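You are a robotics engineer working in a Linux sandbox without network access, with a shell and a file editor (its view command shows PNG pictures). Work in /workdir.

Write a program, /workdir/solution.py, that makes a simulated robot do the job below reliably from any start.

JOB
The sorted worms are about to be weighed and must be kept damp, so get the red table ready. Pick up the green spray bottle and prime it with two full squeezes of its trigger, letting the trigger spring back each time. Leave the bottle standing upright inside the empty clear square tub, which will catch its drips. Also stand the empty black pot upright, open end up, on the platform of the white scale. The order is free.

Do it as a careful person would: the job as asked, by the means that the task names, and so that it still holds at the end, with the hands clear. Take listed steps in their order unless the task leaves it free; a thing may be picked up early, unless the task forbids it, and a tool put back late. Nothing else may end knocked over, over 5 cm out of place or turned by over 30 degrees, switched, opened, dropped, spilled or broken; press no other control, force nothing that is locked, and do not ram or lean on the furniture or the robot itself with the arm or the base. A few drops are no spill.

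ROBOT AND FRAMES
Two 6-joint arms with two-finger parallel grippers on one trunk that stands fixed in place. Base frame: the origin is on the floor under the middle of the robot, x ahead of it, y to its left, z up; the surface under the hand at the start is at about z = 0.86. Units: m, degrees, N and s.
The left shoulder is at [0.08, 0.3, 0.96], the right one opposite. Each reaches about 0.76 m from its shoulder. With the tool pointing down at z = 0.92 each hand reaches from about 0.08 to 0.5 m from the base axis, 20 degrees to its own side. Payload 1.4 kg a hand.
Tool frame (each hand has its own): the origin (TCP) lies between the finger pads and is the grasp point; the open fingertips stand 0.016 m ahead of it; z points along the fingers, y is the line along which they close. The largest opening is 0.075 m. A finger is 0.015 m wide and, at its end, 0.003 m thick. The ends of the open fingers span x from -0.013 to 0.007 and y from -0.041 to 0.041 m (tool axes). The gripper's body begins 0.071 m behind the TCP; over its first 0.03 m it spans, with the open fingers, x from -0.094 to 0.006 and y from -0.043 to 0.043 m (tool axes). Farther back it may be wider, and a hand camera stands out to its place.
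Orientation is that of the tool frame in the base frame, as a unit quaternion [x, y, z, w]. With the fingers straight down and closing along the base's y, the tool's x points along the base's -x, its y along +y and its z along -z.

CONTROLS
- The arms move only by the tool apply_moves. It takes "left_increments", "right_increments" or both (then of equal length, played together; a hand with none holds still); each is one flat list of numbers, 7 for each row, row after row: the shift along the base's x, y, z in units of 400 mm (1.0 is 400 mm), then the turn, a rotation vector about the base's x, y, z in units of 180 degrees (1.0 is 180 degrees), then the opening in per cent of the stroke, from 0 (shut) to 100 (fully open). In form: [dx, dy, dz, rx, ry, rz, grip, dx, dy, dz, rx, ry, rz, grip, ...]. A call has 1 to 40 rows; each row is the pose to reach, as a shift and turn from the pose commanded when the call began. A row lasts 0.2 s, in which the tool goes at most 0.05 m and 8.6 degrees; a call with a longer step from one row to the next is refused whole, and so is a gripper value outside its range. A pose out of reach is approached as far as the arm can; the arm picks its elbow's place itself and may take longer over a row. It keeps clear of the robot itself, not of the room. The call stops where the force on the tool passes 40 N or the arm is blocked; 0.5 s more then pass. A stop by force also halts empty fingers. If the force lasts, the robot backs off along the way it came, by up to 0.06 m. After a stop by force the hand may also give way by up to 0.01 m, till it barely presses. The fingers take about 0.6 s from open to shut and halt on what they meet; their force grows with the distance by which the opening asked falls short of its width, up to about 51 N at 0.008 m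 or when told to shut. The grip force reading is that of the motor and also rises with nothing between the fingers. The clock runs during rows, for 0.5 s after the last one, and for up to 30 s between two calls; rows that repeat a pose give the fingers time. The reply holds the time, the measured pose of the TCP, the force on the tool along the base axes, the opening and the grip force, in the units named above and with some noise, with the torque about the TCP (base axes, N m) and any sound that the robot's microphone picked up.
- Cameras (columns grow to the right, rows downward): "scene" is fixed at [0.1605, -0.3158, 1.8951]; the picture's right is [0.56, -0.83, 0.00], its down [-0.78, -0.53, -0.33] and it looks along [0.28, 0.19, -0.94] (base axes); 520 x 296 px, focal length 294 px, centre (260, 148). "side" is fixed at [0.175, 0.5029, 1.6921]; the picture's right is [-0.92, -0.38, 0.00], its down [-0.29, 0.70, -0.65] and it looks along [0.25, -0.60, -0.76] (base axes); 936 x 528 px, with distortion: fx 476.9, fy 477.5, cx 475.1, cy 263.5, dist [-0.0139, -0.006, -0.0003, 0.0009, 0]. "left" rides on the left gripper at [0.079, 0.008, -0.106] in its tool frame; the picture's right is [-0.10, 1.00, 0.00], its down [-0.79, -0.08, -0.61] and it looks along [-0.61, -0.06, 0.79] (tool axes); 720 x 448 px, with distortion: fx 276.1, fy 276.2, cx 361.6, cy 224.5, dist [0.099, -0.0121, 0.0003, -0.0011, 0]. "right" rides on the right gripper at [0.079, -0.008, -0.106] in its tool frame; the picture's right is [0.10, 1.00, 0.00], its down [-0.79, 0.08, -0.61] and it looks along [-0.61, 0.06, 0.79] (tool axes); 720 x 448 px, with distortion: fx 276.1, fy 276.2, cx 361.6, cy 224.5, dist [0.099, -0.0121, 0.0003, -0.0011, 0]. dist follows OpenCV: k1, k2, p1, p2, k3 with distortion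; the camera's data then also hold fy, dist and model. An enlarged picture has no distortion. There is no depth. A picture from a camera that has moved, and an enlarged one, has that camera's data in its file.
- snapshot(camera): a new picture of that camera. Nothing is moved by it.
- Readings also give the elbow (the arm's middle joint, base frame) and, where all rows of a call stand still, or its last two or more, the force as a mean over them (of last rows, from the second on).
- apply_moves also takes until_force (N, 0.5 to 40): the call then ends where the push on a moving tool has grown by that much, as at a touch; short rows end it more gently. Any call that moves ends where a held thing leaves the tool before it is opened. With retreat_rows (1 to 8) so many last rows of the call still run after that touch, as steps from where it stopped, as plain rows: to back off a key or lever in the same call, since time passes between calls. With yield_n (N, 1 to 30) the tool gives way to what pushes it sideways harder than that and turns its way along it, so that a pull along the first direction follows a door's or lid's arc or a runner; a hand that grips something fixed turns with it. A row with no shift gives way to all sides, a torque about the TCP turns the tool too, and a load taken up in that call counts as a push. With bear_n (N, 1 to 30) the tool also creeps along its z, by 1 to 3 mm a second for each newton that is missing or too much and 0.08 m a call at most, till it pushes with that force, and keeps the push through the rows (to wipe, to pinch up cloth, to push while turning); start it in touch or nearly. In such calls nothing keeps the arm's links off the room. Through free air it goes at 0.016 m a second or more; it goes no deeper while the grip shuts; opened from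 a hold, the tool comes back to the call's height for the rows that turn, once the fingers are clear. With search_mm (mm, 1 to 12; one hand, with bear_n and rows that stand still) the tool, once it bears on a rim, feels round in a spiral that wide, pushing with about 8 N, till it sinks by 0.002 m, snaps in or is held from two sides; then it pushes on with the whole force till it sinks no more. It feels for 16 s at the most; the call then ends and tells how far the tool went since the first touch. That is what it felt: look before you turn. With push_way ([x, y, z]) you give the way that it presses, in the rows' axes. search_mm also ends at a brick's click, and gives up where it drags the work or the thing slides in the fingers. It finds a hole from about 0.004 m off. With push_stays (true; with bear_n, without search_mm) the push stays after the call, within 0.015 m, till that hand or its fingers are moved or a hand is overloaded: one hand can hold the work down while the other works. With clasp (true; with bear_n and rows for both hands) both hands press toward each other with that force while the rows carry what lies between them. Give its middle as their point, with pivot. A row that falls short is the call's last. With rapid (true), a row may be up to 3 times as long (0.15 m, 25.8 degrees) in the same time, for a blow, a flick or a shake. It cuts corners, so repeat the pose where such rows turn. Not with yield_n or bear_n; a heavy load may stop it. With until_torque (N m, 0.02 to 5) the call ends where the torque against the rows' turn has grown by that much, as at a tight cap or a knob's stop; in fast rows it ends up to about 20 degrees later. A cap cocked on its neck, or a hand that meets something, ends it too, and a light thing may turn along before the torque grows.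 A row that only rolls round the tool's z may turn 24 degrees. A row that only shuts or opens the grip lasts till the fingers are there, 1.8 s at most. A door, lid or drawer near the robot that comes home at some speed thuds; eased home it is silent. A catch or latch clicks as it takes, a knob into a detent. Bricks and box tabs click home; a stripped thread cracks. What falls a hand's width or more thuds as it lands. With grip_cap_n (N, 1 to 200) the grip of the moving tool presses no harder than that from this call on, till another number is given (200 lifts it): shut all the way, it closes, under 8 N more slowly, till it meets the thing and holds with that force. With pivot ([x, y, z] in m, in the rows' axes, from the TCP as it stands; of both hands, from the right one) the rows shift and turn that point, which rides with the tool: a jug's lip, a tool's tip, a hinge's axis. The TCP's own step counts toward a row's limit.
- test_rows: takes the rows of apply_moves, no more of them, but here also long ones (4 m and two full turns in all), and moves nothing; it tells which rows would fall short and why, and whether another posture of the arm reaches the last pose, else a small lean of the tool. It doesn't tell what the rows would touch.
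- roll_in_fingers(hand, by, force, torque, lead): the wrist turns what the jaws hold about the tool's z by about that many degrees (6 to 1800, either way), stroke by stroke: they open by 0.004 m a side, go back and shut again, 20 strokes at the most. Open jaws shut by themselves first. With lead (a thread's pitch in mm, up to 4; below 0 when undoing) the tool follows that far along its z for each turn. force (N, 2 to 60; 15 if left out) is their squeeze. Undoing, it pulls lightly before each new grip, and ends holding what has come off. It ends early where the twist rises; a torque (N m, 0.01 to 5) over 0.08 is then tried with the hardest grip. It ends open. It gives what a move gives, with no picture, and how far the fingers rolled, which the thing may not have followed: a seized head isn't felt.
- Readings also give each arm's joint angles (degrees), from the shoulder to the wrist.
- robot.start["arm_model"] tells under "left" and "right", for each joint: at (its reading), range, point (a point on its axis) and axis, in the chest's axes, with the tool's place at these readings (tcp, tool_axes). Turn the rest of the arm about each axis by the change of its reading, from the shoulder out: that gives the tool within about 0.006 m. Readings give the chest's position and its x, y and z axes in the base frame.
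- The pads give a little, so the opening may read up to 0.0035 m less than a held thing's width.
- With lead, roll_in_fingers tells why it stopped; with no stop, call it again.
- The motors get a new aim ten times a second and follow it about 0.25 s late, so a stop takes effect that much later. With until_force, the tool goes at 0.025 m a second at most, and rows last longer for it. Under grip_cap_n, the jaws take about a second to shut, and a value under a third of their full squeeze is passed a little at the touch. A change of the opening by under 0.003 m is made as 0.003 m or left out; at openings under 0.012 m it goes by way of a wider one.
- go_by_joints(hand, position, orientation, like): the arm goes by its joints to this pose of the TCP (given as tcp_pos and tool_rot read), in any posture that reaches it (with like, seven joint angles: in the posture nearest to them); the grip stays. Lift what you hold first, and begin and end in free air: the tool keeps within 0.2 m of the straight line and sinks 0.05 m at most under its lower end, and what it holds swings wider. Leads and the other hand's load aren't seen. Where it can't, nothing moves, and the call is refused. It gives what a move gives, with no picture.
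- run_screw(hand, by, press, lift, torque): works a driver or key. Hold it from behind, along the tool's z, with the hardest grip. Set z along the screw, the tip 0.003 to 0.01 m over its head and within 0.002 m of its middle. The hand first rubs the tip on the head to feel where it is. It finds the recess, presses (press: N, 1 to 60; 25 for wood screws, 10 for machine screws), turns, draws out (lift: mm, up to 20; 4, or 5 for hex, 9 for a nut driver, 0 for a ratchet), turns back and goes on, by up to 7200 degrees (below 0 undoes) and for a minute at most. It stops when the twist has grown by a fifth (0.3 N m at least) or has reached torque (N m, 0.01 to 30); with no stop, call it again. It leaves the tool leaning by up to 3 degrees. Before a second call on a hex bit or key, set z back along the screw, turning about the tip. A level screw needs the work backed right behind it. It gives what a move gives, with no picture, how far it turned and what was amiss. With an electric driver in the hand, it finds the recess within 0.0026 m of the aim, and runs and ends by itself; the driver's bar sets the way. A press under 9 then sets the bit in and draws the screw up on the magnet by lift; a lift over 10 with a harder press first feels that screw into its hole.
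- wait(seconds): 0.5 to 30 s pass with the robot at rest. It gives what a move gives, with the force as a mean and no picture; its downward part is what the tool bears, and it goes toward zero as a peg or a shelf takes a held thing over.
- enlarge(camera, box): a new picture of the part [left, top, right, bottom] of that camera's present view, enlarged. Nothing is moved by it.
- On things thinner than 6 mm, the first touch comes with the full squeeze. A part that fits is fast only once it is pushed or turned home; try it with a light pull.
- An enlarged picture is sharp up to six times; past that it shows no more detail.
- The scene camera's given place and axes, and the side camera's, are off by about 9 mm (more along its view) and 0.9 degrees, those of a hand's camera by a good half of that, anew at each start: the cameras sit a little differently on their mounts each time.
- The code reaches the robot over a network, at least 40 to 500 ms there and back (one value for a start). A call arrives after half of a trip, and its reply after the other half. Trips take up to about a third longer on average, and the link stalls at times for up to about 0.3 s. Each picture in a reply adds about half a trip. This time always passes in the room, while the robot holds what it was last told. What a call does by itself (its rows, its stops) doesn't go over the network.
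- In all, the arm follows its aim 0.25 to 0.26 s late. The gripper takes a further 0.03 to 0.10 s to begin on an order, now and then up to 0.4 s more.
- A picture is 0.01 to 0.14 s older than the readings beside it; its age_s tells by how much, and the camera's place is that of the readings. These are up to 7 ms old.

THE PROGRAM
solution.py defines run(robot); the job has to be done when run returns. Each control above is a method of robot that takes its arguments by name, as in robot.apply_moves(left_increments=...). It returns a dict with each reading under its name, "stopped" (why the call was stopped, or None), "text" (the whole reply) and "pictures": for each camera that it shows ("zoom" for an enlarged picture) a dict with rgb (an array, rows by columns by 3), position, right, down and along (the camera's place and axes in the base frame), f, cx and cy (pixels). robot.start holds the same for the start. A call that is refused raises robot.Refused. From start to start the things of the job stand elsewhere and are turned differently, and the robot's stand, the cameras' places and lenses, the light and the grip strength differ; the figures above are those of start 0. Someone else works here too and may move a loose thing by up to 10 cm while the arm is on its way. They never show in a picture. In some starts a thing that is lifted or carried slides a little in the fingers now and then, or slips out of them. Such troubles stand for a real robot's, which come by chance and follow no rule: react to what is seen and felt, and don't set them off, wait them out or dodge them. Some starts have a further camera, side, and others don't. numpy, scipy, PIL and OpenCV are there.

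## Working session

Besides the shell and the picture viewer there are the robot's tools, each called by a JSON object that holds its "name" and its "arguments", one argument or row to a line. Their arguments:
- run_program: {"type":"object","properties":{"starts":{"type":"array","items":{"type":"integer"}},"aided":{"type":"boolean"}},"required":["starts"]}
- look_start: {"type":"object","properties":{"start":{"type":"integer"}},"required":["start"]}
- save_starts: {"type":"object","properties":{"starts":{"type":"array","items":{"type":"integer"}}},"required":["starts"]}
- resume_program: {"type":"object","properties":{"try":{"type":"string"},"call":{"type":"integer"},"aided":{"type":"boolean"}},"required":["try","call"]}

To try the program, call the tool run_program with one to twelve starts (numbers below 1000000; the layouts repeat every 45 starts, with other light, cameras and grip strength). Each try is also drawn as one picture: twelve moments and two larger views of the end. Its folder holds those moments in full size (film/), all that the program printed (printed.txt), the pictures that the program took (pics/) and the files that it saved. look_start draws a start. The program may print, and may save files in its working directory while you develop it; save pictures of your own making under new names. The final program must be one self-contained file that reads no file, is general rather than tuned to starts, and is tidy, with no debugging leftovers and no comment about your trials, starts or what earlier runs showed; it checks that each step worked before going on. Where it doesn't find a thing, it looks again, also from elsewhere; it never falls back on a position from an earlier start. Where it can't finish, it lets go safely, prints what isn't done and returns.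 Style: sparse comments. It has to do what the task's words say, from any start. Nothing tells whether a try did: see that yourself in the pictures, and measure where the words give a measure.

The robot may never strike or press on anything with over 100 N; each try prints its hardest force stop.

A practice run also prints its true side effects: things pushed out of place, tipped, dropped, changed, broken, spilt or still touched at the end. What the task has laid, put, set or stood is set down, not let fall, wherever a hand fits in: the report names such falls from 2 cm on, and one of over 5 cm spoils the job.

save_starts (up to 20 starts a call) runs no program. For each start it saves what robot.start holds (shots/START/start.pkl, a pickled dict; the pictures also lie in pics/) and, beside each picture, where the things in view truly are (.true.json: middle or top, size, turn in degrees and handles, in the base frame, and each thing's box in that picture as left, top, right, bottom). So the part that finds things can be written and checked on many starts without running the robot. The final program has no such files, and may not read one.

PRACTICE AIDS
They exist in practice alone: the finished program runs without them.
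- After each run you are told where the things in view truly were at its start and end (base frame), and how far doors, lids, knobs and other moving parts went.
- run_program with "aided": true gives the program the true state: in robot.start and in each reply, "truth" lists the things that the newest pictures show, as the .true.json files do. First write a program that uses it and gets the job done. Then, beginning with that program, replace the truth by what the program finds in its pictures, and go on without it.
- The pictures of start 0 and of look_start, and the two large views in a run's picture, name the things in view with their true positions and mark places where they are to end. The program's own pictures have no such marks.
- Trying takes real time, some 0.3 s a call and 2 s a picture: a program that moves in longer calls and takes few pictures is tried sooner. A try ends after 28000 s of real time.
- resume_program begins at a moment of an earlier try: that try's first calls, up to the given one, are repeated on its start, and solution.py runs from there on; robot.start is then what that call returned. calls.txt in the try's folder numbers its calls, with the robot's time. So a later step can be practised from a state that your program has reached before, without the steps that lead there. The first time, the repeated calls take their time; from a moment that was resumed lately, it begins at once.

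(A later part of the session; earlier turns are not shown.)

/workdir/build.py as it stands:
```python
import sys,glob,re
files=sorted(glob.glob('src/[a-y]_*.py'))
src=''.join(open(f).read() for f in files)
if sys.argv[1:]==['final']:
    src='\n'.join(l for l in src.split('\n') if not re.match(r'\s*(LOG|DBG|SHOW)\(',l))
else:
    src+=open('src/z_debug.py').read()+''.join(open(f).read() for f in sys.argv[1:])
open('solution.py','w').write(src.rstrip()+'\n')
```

{"name": "run_program", "arguments": {
  "starts": [100,101,102,103,104,105,106,107,108,110,111,112]
}}

```text
start 100: the program ran to its end; ended at 244 s after 163 calls; force stops 0; side effects: none; picture: runs/037_start100/film.png
truly, at the start (base frame, m): water mister middle [0.641, -0.054, 0.972], turned -101.0 degrees; water mister trigger middle [0.647, -0.024, 1.04], turned to -0.0 degrees (shut 0.0, open 20.0); weigh tub top [0.497, -0.251, 0.864], turned -66.0 degrees; black pot middle [0.491, 0.338, 0.936], turned 159.0 degrees; scale platform top [0.466, 0.079, 0.889], turned -126.0 degrees; scale power key middle [0.438, 0.198, 0.882], slid to -0.0 (shut 0.0, open 0.002); tare key middle [0.344, 0.067, 0.882], slid to -0.0 (shut 0.0, open 0.002); clear weighing tub middle [0.497, -0.251, 0.899], turned -66.0 degrees; scale middle [0.447, 0.093, 0.875], turned -126.0 degrees
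truly, at the end (base frame, m): water mister middle [0.509, -0.232, 0.976], turned -128.0 degrees; water mister trigger middle [0.528, -0.208, 1.044], turned to -0.0 degrees (shut 0.0, open 20.0); weigh tub top [0.497, -0.251, 0.864], turned -65.0 degrees; black pot middle [0.468, 0.083, 0.966], turned 140.0 degrees; scale platform top [0.466, 0.079, 0.889], turned -126.0 degrees
truly, parts that move: water mister trigger turns from 0 (shut) to 20 (open) degrees: -0 at the start, -0 to 20 on the way, -0 at the end; scale power key slides from 0 (shut) to 2 (open) mm: -0 at the start, -0 to -0 on the way, -0 at the end; tare key slides from 0 (shut) to 2 (open) mm: -0 at the start, -0 to -0 on the way, -0 at the end; small lamp turns from -30 (shut) to 30 (open) degrees: 0 at the start, 0 to 0 on the way, 0 at the end
The job is done.

start 101: the program ran to its end; ended at 274 s after 199 calls; force stops 0; side effects: none; picture: runs/037_start101/film.png
truly, at the start (base frame, m): water mister middle [0.563, -0.086, 0.972], turned 87.0 degrees; water mister trigger middle [0.561, -0.117, 1.04], turned to -0.0 degrees (shut 0.0, open 20.0); weigh tub top [0.46, -0.277, 0.864], turned -27.0 degrees; black pot middle [0.518, 0.409, 0.936], turned -170.0 degrees; scale platform top [0.595, 0.142, 0.889], turned 1.0 degrees; clear weighing tub middle [0.46, -0.277, 0.899], turned -27.0 degrees; scale power key middle [0.515, 0.049, 0.882], slid to -0.0 (shut 0.0, open 0.002); scale middle [0.595, 0.119, 0.875], turned 1.0 degrees
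truly, at the end (base frame, m): water mister middle [0.467, -0.272, 0.976], turned -140.0 degrees; water mister trigger middle [0.49, -0.252, 1.044], turned to -0.0 degrees (shut 0.0, open 20.0); black pot middle [0.598, 0.14, 0.966], turned 155.0 degrees
truly, parts that move: water mister trigger turns from 0 (shut) to 20 (open) degrees: -0 at the start, -0 to 20 on the way, -0 at the end; scale power key slides from 0 (shut) to 2 (open) mm: -0 at the start, -0 to -0 on the way, -0 at the end; tare key slides from 0 (shut) to 2 (open) mm: -0 at the start, -0 to -0 on the way, -0 at the end; small lamp turns from -30 (shut) to 30 (open) degrees: 0 at the start, 0 to 0 on the way, 0 at the end
The job is done.

start 102: the program ran to its end; ended at 248 s after 153 calls; force stops 0; side effects: none; picture: runs/037_start102/film.png
truly, at the start (base frame, m): water mister middle [0.74, -0.225, 0.972], turned 173.0 degrees; water mister trigger middle [0.771, -0.229, 1.04], turned to -0.0 degrees (shut 0.0, open 20.0); weigh tub top [0.456, -0.408, 0.864], turned -31.0 degrees; black pot middle [0.45, 0.197, 0.936], turned -11.0 degrees; scale platform top [0.671, 0.046, 0.889], turned 67.0 degrees; clear weighing tub middle [0.456, -0.408, 0.899], turned -31.0 degrees; scale power key middle [0.724, -0.065, 0.882], slid to -0.0 (shut 0.0, open 0.002); scale middle [0.693, 0.036, 0.875], turned 67.0 degrees
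truly, at the end (base frame, m): water mister middle [0.472, -0.401, 0.976], turned -161.0 degrees; water mister trigger middle [0.501, -0.391, 1.044], turned to -0.0 degrees (shut 0.0, open 20.0); weigh tub top [0.456, -0.408, 0.864], turned -31.0 degrees; black pot middle [0.663, 0.034, 0.966], turned -65.0 degrees; scale platform top [0.671, 0.046, 0.889], turned 67.0 degrees
truly, parts that move: water mister trigger turns from 0 (shut) to 20 (open) degrees: -0 at the start, -0 to 20 on the way, -0 at the end; scale power key slides from 0 (shut) to 2 (open) mm: -0 at the start, -0 to -0 on the way, -0 at the end; tare key slides from 0 (shut) to 2 (open) mm: -0 at the start, -0 to -0 on the way, -0 at the end; small lamp turns from -30 (shut) to 30 (open) degrees: 0 at the start, 0 to 0 on the way, 0 at the end
The job is done.

start 103: the program ran to its end; ended at 336 s after 261 calls; force stops 0; side effects: none; picture: runs/037_start103/film.png
truly, at the start (base frame, m): water mister middle [0.674, -0.111, 0.972], turned 20.0 degrees; water mister trigger middle [0.645, -0.121, 1.04], turned to -0.0 degrees (shut 0.0, open 20.0); weigh tub top [0.476, -0.274, 0.864], turned 80.0 degrees; black pot middle [0.589, 0.328, 0.936], turned 27.0 degrees; scale platform top [0.537, 0.112, 0.889], turned 8.0 degrees; scale middle [0.541, 0.089, 0.875], turned 8.0 degrees; scale power key middle [0.47, 0.01, 0.882], slid to -0.0 (shut 0.0, open 0.002); clear weighing tub middle [0.476, -0.274, 0.899], turned 80.0 degrees; tare key middle [0.63, 0.032, 0.882], slid to -0.0 (shut 0.0, open 0.002)
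truly, at the end (base frame, m): water mister middle [0.486, -0.281, 0.976], turned -131.0 degrees; water mister trigger middle [0.506, -0.257, 1.044], turned to -0.0 degrees (shut 0.0, open 20.0); weigh tub top [0.476, -0.274, 0.864], turned 80.0 degrees; black pot middle [0.535, 0.114, 0.966], turned 10.0 degrees; scale platform top [0.537, 0.112, 0.889], turned 8.0 degrees
truly, parts that move: water mister trigger turns from 0 (shut) to 20 (open) degrees: -0 at the start, -0 to 20 on the way, -0 at the end; scale power key slides from 0 (shut) to 2 (open) mm: -0 at the start, -0 to -0 on the way, -0 at the end; tare key slides from 0 (shut) to 2 (open) mm: -0 at the start, -0 to -0 on the way, -0 at the end; small lamp turns from -30 (shut) to 30 (open) degrees: 0 at the start, 0 to 0 on the way, 0 at the end
The job is done.

start 104: the program ran to its end; ended at 239 s after 156 calls; force stops 0; side effects: none; picture: runs/037_start104/film.png
truly, at the start (base frame, m): water mister middle [0.64, -0.11, 0.972], turned 169.0 degrees; water mister trigger middle [0.67, -0.115, 1.04], turned to -0.0 degrees (shut 0.0, open 20.0); weigh tub top [0.432, -0.303, 0.864], turned 69.0 degrees; black pot middle [0.337, 0.209, 0.936], turned 6.0 degrees; clear weighing tub middle [0.432, -0.303, 0.899], turned 69.0 degrees; scale middle [0.634, 0.073, 0.875], turned -22.0 degrees; tare key middle [0.683, -0.021, 0.882], slid to -0.0 (shut 0.0, open 0.002)
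truly, at the end (base frame, m): water mister middle [0.449, -0.298, 0.976], turned -138.0 degrees; water mister trigger middle [0.472, -0.278, 1.044], turned to -0.0 degrees (shut 0.0, open 20.0); weigh tub top [0.433, -0.302, 0.864], turned 69.0 degrees; black pot middle [0.652, 0.085, 0.966], turned -56.0 degrees
truly, parts that move: water mister trigger turns from 0 (shut) to 20 (open) degrees: -0 at the start, -0 to 20 on the way, -0 at the end; tare key slides from 0 (shut) to 2 (open) mm: -0 at the start, -0 to -0 on the way, -0 at the end; scale power key slides from 0 (shut) to 2 (open) mm: -0 at the start, -0 to -0 on the way, -0 at the end; small lamp turns from -30 (shut) to 30 (open) degrees: 0 at the start, 0 to 0 on the way, 0 at the end; small lamp knob turns from 0 (shut) to 90 (open) degrees: 90 at the start, 90 to 90 on the way, 90 at the end
The job is done.

start 105: the program ran to its end; ended at 383 s after 247 calls; force stops 0; side effects: none; picture: runs/037_start105/film.png
truly, at the start (base frame, m): water mister middle [0.696, -0.17, 0.972], turned -67.0 degrees; water mister trigger middle [0.684, -0.142, 1.04], turned to -0.0 degrees (shut 0.0, open 20.0); weigh tub top [0.534, -0.274, 0.864], turned -92.0 degrees; black pot middle [0.484, 0.312, 0.936], turned 21.0 degrees; scale platform top [0.571, 0.023, 0.889], turned 0.0 degrees; clear weighing tub middle [0.534, -0.274, 0.899], turned -92.0 degrees; scale power key middle [0.49, -0.069, 0.882], slid to -0.0 (shut 0.0, open 0.002); scale middle [0.571, 0.0, 0.875], turned 0.0 degrees; tare key middle [0.652, -0.069, 0.882], slid to -0.0 (shut 0.0, open 0.002)
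truly, at the end (base frame, m): water mister middle [0.538, -0.29, 0.976], turned -139.0 degrees; water mister trigger middle [0.561, -0.27, 1.044], turned to -0.0 degrees (shut 0.0, open 20.0); weigh tub top [0.535, -0.274, 0.864], turned -92.0 degrees; black pot middle [0.573, 0.015, 0.966], turned -5.0 degrees
truly, parts that move: water mister trigger turns from 0 (shut) to 20 (open) degrees: -0 at the start, -0 to 20 on the way, -0 at the end; scale power key slides from 0 (shut) to 2 (open) mm: -0 at the start, -0 to -0 on the way, -0 at the end; tare key slides from 0 (shut) to 2 (open) mm: -0 at the start, -0 to -0 on the way, -0 at the end; small lamp turns from -30 (shut) to 30 (open) degrees: 0 at the start, 0 to 0 on the way, 0 at the end; small lamp knob turns from 0 (shut) to 90 (open) degrees: 90 at the start, 90 to 90 on the way, 90 at the end
The job is done.

start 106: the program ran to its end; ended at 347 s after 244 calls; force stops 0; side effects: none; picture: runs/037_start106/film.png
truly, at the start (base frame, m): water mister middle [0.733, -0.164, 0.972], turned 90.0 degrees; water mister trigger middle [0.733, -0.195, 1.04], turned to -0.0 degrees (shut 0.0, open 20.0); weigh tub top [0.453, -0.46, 0.864], turned -82.0 degrees; black pot middle [0.466, 0.294, 0.936], turned 150.0 degrees; scale platform top [0.499, -0.039, 0.889], turned -77.0 degrees; tare key middle [0.427, -0.139, 0.882], slid to -0.0 (shut 0.0, open 0.002); clear weighing tub middle [0.453, -0.46, 0.899], turned -82.0 degrees; scale power key middle [0.391, 0.019, 0.882], slid to -0.0 (shut 0.0, open 0.002); scale middle [0.476, -0.045, 0.875], turned -77.0 degrees
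truly, at the end (base frame, m): water mister middle [0.469, -0.462, 0.976], turned -169.0 degrees; water mister trigger middle [0.499, -0.456, 1.044], turned to -0.0 degrees (shut 0.0, open 20.0); weigh tub top [0.454, -0.46, 0.864], turned -82.0 degrees; black pot middle [0.5, -0.037, 0.966], turned 97.0 degrees; scale platform top [0.499, -0.04, 0.889], turned -77.0 degrees; clear weighing tub middle [0.454, -0.46, 0.899], turned -82.0 degrees
truly, parts that move: water mister trigger turns from 0 (shut) to 20 (open) degrees: -0 at the start, -0 to 20 on the way, -0 at the end; tare key slides from 0 (shut) to 2 (open) mm: -0 at the start, -0 to -0 on the way, -0 at the end; scale power key slides from 0 (shut) to 2 (open) mm: -0 at the start, -0 to -0 on the way, -0 at the end; small lamp turns from -30 (shut) to 30 (open) degrees: 0 at the start, 0 to 0 on the way, 0 at the end; small lamp knob turns from 0 (shut) to 90 (open) degrees: 90 at the start, 90 to 90 on the way, 90 at the end
Setback: stopped in row 11 (left hand): the held thing left the tool; the commanded pose is now the measured one
The job is done.

start 107: the program ran to its end; ended at 352 s after 227 calls; force stops 0; side effects: black pot tipped; black pot was dropped, not set down; picture: runs/037_start107/film.png
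truly, at the start (base frame, m): water mister middle [0.738, -0.252, 0.972], turned -55.0 degrees; water mister trigger middle [0.721, -0.227, 1.04], turned to -0.0 degrees (shut 0.0, open 20.0); weigh tub top [0.492, -0.448, 0.864], turned 81.0 degrees; black pot middle [0.386, 0.142, 0.936], turned 88.0 degrees; scale platform top [0.428, -0.129, 0.889], turned 93.0 degrees; scale middle [0.451, -0.127, 0.875], turned 93.0 degrees; clear weighing tub middle [0.492, -0.448, 0.899], turned 81.0 degrees; scale power key middle [0.524, -0.205, 0.882], slid to -0.0 (shut 0.0, open 0.002); tare key middle [0.516, -0.043, 0.882], slid to -0.0 (shut 0.0, open 0.002)
truly, at the end (base frame, m): water mister middle [0.5, -0.445, 0.976], turned -160.0 degrees; water mister trigger middle [0.529, -0.435, 1.044], turned to -0.0 degrees (shut 0.0, open 20.0); weigh tub top [0.492, -0.448, 0.864], turned 81.0 degrees; black pot middle [0.419, 0.092, 0.918], turned 19.0 degrees; scale platform top [0.428, -0.129, 0.889], turned 93.0 degrees
truly, parts that move: water mister trigger turns from 0 (shut) to 20 (open) degrees: -0 at the start, -0 to 20 on the way, -0 at the end; scale power key slides from 0 (shut) to 2 (open) mm: -0 at the start, -0 to -0 on the way, -0 at the end; tare key slides from 0 (shut) to 2 (open) mm: -0 at the start, -0 to -0 on the way, -0 at the end; small lamp turns from -30 (shut) to 30 (open) degrees: 0 at the start, 0 to 0 on the way, 0 at the end
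Setback: stopped in row 12 (right hand): the held thing left the tool; the commanded pose is now the measured one
Not found: pot
Not done: stand the pot on the scale

start 108: the program ran to its end; ended at 311 s after 210 calls; force stops 0; side effects: none; picture: runs/037_start108/film.png
truly, at the start (base frame, m): water mister middle [0.754, -0.033, 0.972], turned -80.0 degrees; water mister trigger middle [0.749, -0.002, 1.04], turned to -0.0 degrees (shut 0.0, open 20.0); weigh tub top [0.475, -0.341, 0.864], turned 18.0 degrees; black pot middle [0.421, 0.427, 0.936], turned -19.0 degrees; scale platform top [0.685, 0.231, 0.889], turned -50.0 degrees; clear weighing tub middle [0.475, -0.341, 0.899], turned 18.0 degrees; scale power key middle [0.562, 0.234, 0.882], slid to -0.0 (shut 0.0, open 0.002); scale middle [0.666, 0.216, 0.875], turned -50.0 degrees
truly, at the end (base frame, m): water mister middle [0.499, -0.329, 0.976], turned -148.0 degrees; water mister trigger middle [0.525, -0.313, 1.044], turned to -0.0 degrees (shut 0.0, open 20.0); weigh tub top [0.476, -0.341, 0.864], turned 18.0 degrees; black pot middle [0.691, 0.234, 0.966], turned -42.0 degrees
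truly, parts that move: water mister trigger turns from 0 (shut) to 20 (open) degrees: -0 at the start, -0 to 20 on the way, -0 at the end; scale power key slides from 0 (shut) to 2 (open) mm: -0 at the start, -0 to -0 on the way, -0 at the end; tare key slides from 0 (shut) to 2 (open) mm: -0 at the start, -0 to -0 on the way, -0 at the end; small lamp turns from -30 (shut) to 30 (open) degrees: 0 at the start, 0 to 0 on the way, 0 at the end; small lamp knob turns from 0 (shut) to 90 (open) degrees: 90 at the start, 90 to 90 on the way, 90 at the end
The job is done.

start 110: the program ran to its end; ended at 264 s after 196 calls; force stops 0; side effects: none; picture: runs/037_start110/film.png
truly, at the start (base frame, m): water mister middle [0.667, -0.117, 0.972], turned -106.0 degrees; water mister trigger middle [0.676, -0.087, 1.04], turned to -0.0 degrees (shut 0.0, open 20.0); weigh tub top [0.489, -0.319, 0.864], turned -32.0 degrees; black pot middle [0.432, 0.336, 0.936], turned -125.0 degrees; scale platform top [0.662, 0.137, 0.889], turned 94.0 degrees; clear weighing tub middle [0.489, -0.319, 0.899], turned -32.0 degrees; scale middle [0.685, 0.139, 0.875], turned 94.0 degrees
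truly, at the end (base frame, m): water mister middle [0.494, -0.308, 0.976], turned -139.0 degrees; water mister trigger middle [0.517, -0.288, 1.044], turned to -0.0 degrees (shut 0.0, open 20.0); weigh tub top [0.489, -0.319, 0.864], turned -32.0 degrees; black pot middle [0.665, 0.135, 0.966], turned -153.0 degrees
truly, parts that move: water mister trigger turns from 0 (shut) to 20 (open) degrees: -0 at the start, -0 to 20 on the way, -0 at the end; small lamp turns from -30 (shut) to 30 (open) degrees: 0 at the start, 0 to 0 on the way, 0 at the end; scale power key slides from 0 (shut) to 2 (open) mm: -0 at the start, -0 to -0 on the way, -0 at the end; tare key slides from 0 (shut) to 2 (open) mm: -0 at the start, -0 to -0 on the way, -0 at the end
Setback: stopped in row 9 (right hand): the held thing left the tool; the commanded pose is now the measured one
The job is done.

start 111: the program ran to its end; ended at 244 s after 160 calls; force stops 0; side effects: none; picture: runs/037_start111/film.png
truly, at the start (base frame, m): water mister middle [0.707, -0.218, 0.972], turned 166.0 degrees; water mister trigger middle [0.737, -0.226, 1.04], turned to -0.0 degrees (shut 0.0, open 20.0); weigh tub top [0.417, -0.291, 0.864], turned 114.0 degrees; black pot middle [0.487, 0.231, 0.936], turned -143.0 degrees; scale platform top [0.677, -0.027, 0.889], turned -11.0 degrees; clear weighing tub middle [0.417, -0.291, 0.899], turned 114.0 degrees
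truly, at the end (base frame, m): water mister middle [0.427, -0.295, 0.976], turned -140.0 degrees; water mister trigger middle [0.45, -0.275, 1.044], turned to -0.0 degrees (shut 0.0, open 20.0); weigh tub top [0.418, -0.291, 0.864], turned 114.0 degrees; black pot middle [0.677, -0.029, 0.966], turned -150.0 degrees
truly, parts that move: water mister trigger turns from 0 (shut) to 20 (open) degrees: -0 at the start, -0 to 20 on the way, -0 at the end; scale power key slides from 0 (shut) to 2 (open) mm: -0 at the start, -0 to -0 on the way, -0 at the end; tare key slides from 0 (shut) to 2 (open) mm: -0 at the start, -0 to -0 on the way, -0 at the end; small lamp turns from -30 (shut) to 30 (open) degrees: 0 at the start, 0 to 0 on the way, 0 at the end
The job is done.

start 112: the program ran to its end; ended at 216 s after 154 calls; force stops 0; side effects: none; picture: runs/037_start112/film.png
truly, at the start (base frame, m): water mister middle [0.693, -0.067, 0.972], turned 177.0 degrees; water mister trigger middle [0.724, -0.069, 1.04], turned to -0.0 degrees (shut 0.0, open 20.0); weigh tub top [0.492, -0.166, 0.864], turned 87.0 degrees; black pot middle [0.385, 0.201, 0.936], turned -113.0 degrees; scale platform top [0.628, 0.187, 0.889], turned 49.0 degrees; scale middle [0.646, 0.171, 0.875], turned 49.0 degrees; clear weighing tub middle [0.492, -0.166, 0.899], turned 87.0 degrees; tare key middle [0.751, 0.188, 0.882], slid to -0.0 (shut 0.0, open 0.002); scale power key middle [0.644, 0.065, 0.882], slid to -0.0 (shut 0.0, open 0.002); bait cup middle [0.93, 0.3, 0.897], turned -90.0 degrees; sponge middle [0.9, 0.14, 0.876]; bait cup lid middle [0.93, 0.3, 0.933], turned -90.0 degrees; small lamp plug middle [0.85, 0.546, 1.017],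 turned 0.0 degrees
truly, at the end (base frame, m): water mister middle [0.499, -0.162, 0.976], turned -119.0 degrees; water mister trigger middle [0.514, -0.135, 1.044], turned to -0.0 degrees (shut 0.0, open 20.0); black pot middle [0.627, 0.188, 0.966], turned -121.0 degrees; scale platform top [0.628, 0.187, 0.889], turned 49.0 degrees
truly, parts that move: water mister trigger turns from 0 (shut) to 20 (open) degrees: -0 at the start, -0 to 20 on the way, -0 at the end; tare key slides from 0 (shut) to 2 (open) mm: -0 at the start, -0 to -0 on the way, -0 at the end; scale power key slides from 0 (shut) to 2 (open) mm: -0 at the start, -0 to -0 on the way, -0 at the end; small lamp turns from -30 (shut) to 30 (open) degrees: 0 at the start, 0 to 0 on the way, 0 at the end; small lamp knob turns from 0 (shut) to 90 (open) degrees: 90 at the start, 90 to 90 on the way, 90 at the end
The job is done.
```

View /workdir/runs/037_start107/film.png

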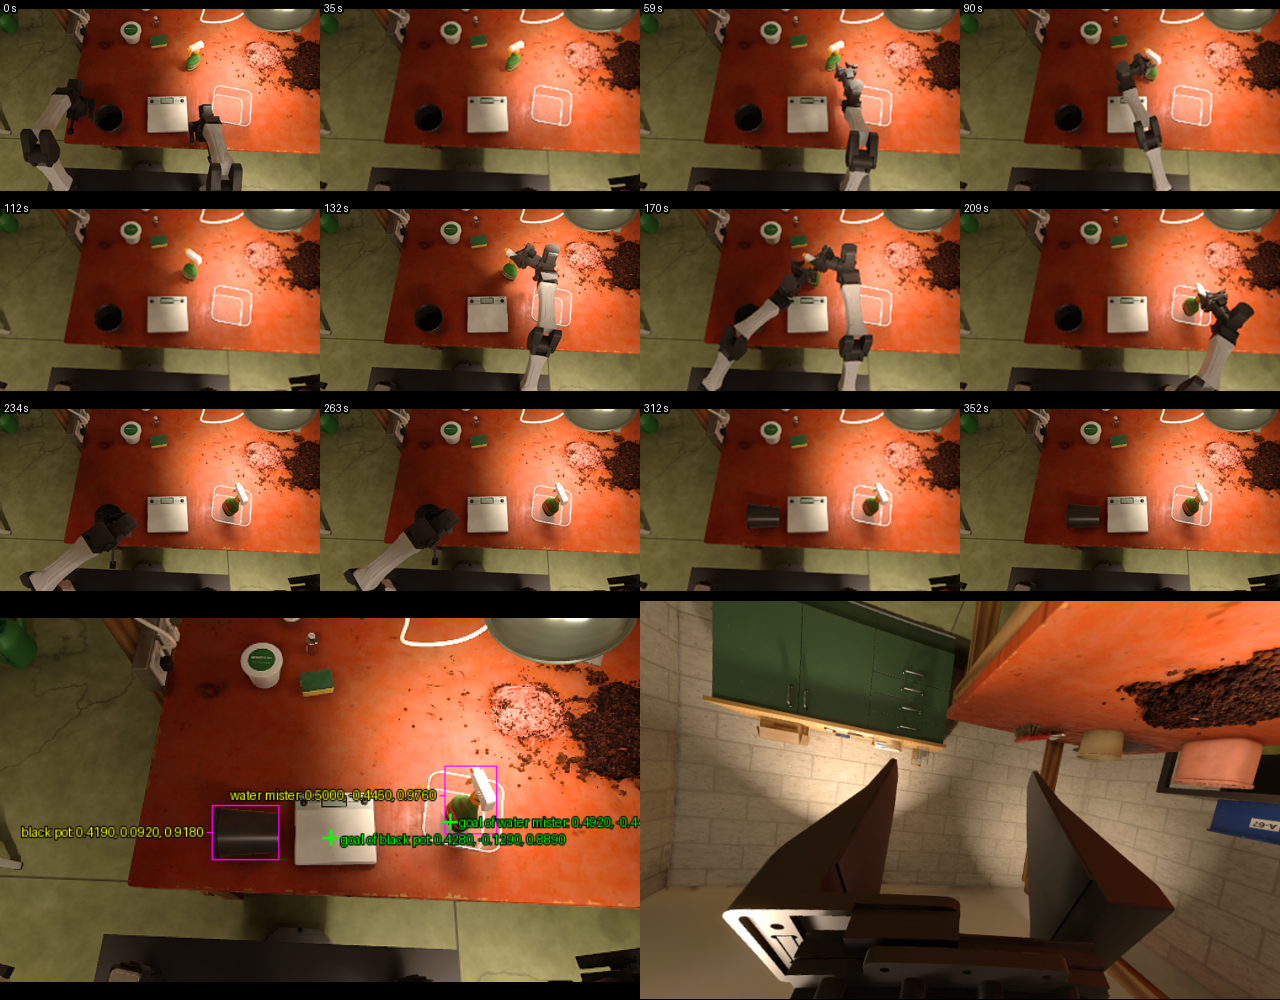

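```bash
cd /workdir && cp solution.py final_037.py && rm -rf src_037 && cp -r src src_037 && tail -32 runs/037_start107/calls.txt | tr '\n' ';'; ls runs/037_start107 runs/037_start107/film; ls runs/037_start107/pics | tail -40 | grep png | tr '\n' ' '
```

```text
196 316.3 s snapshot;197 317.3 s enlarge;198 318.4 s enlarge;199 319.1 s enlarge;200 324.2 s apply_moves;201 324.4 s snapshot;202 324.9 s enlarge;203 325.3 s enlarge;204 325.6 s enlarge;205 327.9 s apply_moves;206 328.2 s snapshot;207 328.6 s enlarge;208 329.0 s enlarge;209 329.3 s enlarge;210 331.6 s apply_moves;211 331.8 s snapshot;212 332.3 s enlarge;213 335.4 s apply_moves;214 340.3 s apply_moves;215 340.6 s snapshot;216 341.1 s enlarge;217 341.4 s enlarge;218 341.8 s enlarge;219 344.0 s apply_moves;220 344.3 s snapshot;221 344.9 s enlarge;222 345.2 s enlarge;223 345.8 s enlarge;224 348.0 s apply_moves;225 348.3 s snapshot;226 348.7 s enlarge;227 351.8 s apply_moves;runs/037_start107:
calls.txt
film
film.png
pics
printed.txt
solution.py

runs/037_start107/film:
00_0s.png
01_35s.png
02_59s.png
03_90s.png
04_112s.png
05_132s.png
06_170s.png
07_209s.png
08_234s.png
09_263s.png
10_312s.png
11_352s.png
227_left.png 228_zoom.png 229_zoom.png 230_zoom.png 232_left.png 233_zoom.png 234_zoom.png 236_zoom.png 238_left.png 239_zoom.png 242_right.png 243_zoom.png 244_zoom.png 245_zoom.png 247_right.png 248_zoom.png 249_zoom.png 250_zoom.png 253_right.png 254_zoom.png 
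```

```bash
cd /workdir && sed -n '150,190p' runs/037_start107/calls.txt | tr '\n' ';'; echo; ls runs/037_start107/pics | grep png | tr '\n' ' ' | cut -c1100-2400
```

```text
150 249.6 s enlarge;151 256.8 s apply_moves;152 262.2 s apply_moves;153 262.4 s snapshot;154 263.1 s snapshot;155 263.4 s enlarge;156 263.9 s snapshot;157 264.2 s enlarge;158 270.0 s apply_moves;159 276.6 s apply_moves;160 276.9 s snapshot;161 277.6 s snapshot;162 277.9 s enlarge;163 278.3 s snapshot;164 278.7 s enlarge;165 280.9 s apply_moves;166 281.1 s snapshot;167 282.7 s apply_moves;168 283.9 s apply_moves;169 286.0 s apply_moves;170 287.1 s apply_moves;171 287.4 s snapshot;172 289.8 s apply_moves;173 290.0 s snapshot;174 292.7 s apply_moves;175 293.0 s snapshot;176 293.8 s snapshot;177 294.1 s enlarge;178 294.8 s enlarge;179 295.1 s snapshot;180 295.5 s enlarge;181 296.3 s enlarge;182 300.7 s apply_moves;183 301.6 s go_by_joints;184 302.6 s go_by_joints;185 304.3 s apply_moves;186 306.5 s apply_moves;187 312.1 s apply_moves;188 312.3 s snapshot;189 312.9 s enlarge;190 313.4 s enlarge;
.png 156_zoom.png 157_zoom.png 158_zoom.png 161_left.png 162_scene.png 163_zoom.png 164_side.png 165_zoom.png 169_right.png 170_scene.png 171_zoom.png 172_side.png 173_zoom.png 177_left.png 178_scene.png 179_zoom.png 180_side.png 181_zoom.png 184_right.png 185_scene.png 186_zoom.png 187_side.png 188_zoom.png 190_right.png 195_right.png 197_right.png 200_right.png 201_scene.png 202_zoom.png 203_zoom.png 204_side.png 205_zoom.png 206_zoom.png 214_scene.png 215_zoom.png 216_zoom.png 217_zoom.png 218_zoom.png 219_zoom.png 220_zoom.png 221_zoom.png 222_side.png 223_zoom.png 224_zoom.png 225_zoom.png 227_left.png 228_zoom.png 229_zoom.png 230_zoom.png 232_left.png 233_zoom.png 234_zoom.png 236_zoom.png 238_left.png 239_zoom.png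 242_right.png 243_zoom.png 244_zoom.png 245_zoom.png 247_right.png 248_zoom.png 249_zoom.png 250_zoom.png 253_right.png 254_zoom.png 
```

```bash
cd /workdir && cat > mp.py <<'EOF'
import sys,glob,cv2,numpy as np
run=sys.argv[1]; ids=[int(i) for i in sys.argv[2].split(',')]; cols=int(sys.argv[3]) if len(sys.argv)>3 else 3
ims=[]
for i in ids:
    f=glob.glob(f'runs/{run}/pics/{i:03d}_*.png')[0]; im=cv2.imread(f)
    if 'left' in f or 'right' in f: im=im[::-1,::-1]
    im=cv2.resize((255*(im/255)**.7).astype(np.uint8),(500,312),interpolation=cv2.INTER_AREA); cv2.putText(im,f.split('/')[-1],(4,18),0,.6,(0,255,255),2); ims.append(im)
while len(ims)%cols: ims.append(ims[0]*0)
cv2.imwrite('view/m.jpg',np.vstack([np.hstack(ims[i:i+cols]) for i in range(0,len(ims),cols)]))
EOF
python3 mp.py 037_start107 190,195,197,200,201,204,214,222,217
```

```text
(no output)
```

View /workdir/view/m.jpg

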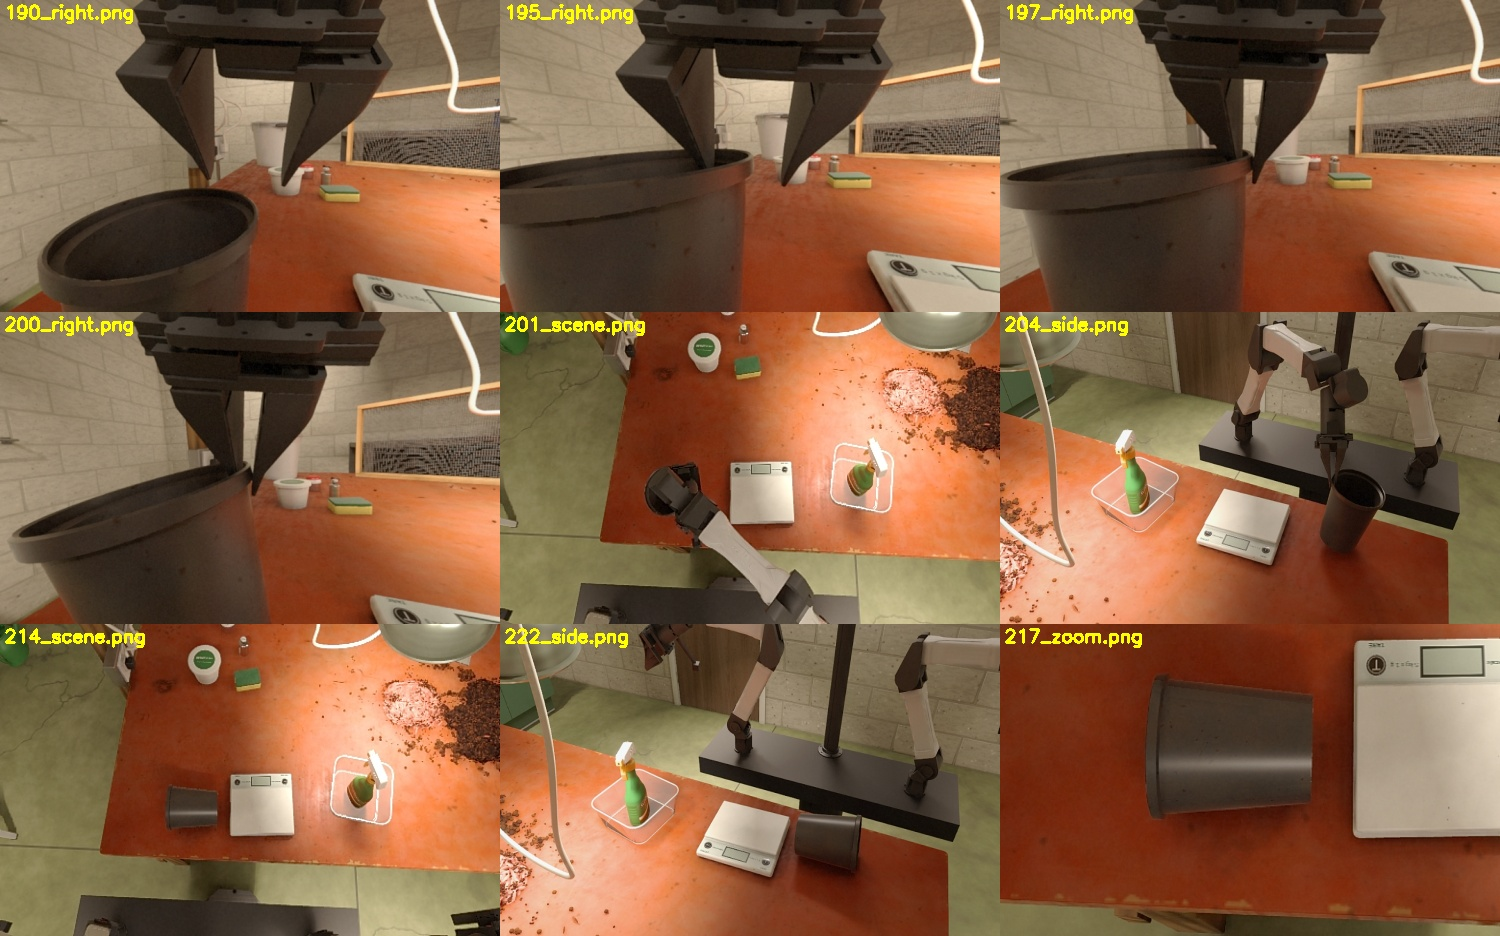

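```bash
cd /workdir && for r in $(ls -d runs/02[0-9]_* runs/03[0-7]_*); do f=$r/log.txt; [ -f $f ] || f=$r/printed.txt; if grep -q "left the tool\|not in the hand" $f 2>/dev/null; then echo "$r $(grep 'take \|^Setback.*left the tool\|not in the hand' $f | sed 's/Setback: stopped in/SLIP/; s/: the held.*//' | awk '{ if ($2=="take") printf "%s ", substr($3,1,1) substr($5,4,2); else printf "[%s %s] ", $1,$3}') | $(tail -1 $f | cut -c1-40)"; fi; done; ls -d runs/02[0-9]_* runs/03[0-7]_* | wc -l
```

```text
runs/020_start12  | 89s down 12 0  |d| 25 rot 3.2 from start
runs/021_start12  | 101s down 12 0  |d| 2 rot 0.3 from start
runs/024_start12  | <run_path>.Setback: stopped in row 1 (ri
runs/025_start1 b14 [SLIP 13]  | Not seen: bottle
runs/029_start12 b20 [SLIP 7] b20 [SLIP 9] b20 p14 p14  | The job is done.
runs/029_start7 b20 b20 [SLIP 7] b20 [SLIP 9] b20 p14  | The job is done.
runs/031_start11 b20 b20 [SLIP 6] b20 p14  | The job is done.
runs/031_start26 b14 b20 p14 [SLIP 8] p14  | The job is done.
runs/032_start15 b14 b14 b20 p14 [SLIP 14] p14  | The job is done.
runs/032_start33 b14 b20 [SLIP 9] b20 [SLIP 5] b20 p14  | The job is done.
runs/033_start21 b20 [SLIP 8] b20 p14 [SLIP 9] p14  | The job is done.
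runs/034_start79 b20 b20 [SLIP 9] b20 [SLIP 7] b20 p14  | The job is done.
runs/035_start33 b14 b20 p14 [SLIP 6] p14  | The job is done.
runs/037_start106 [SLIP 11]  | The job is done.
runs/037_start107 [SLIP 12]  | Not done: stand the pot on the scale
runs/037_start110 [SLIP 9]  | The job is done.
104
```

```bash
cd /workdir
python3 build.py
```

```text
(no output)
```

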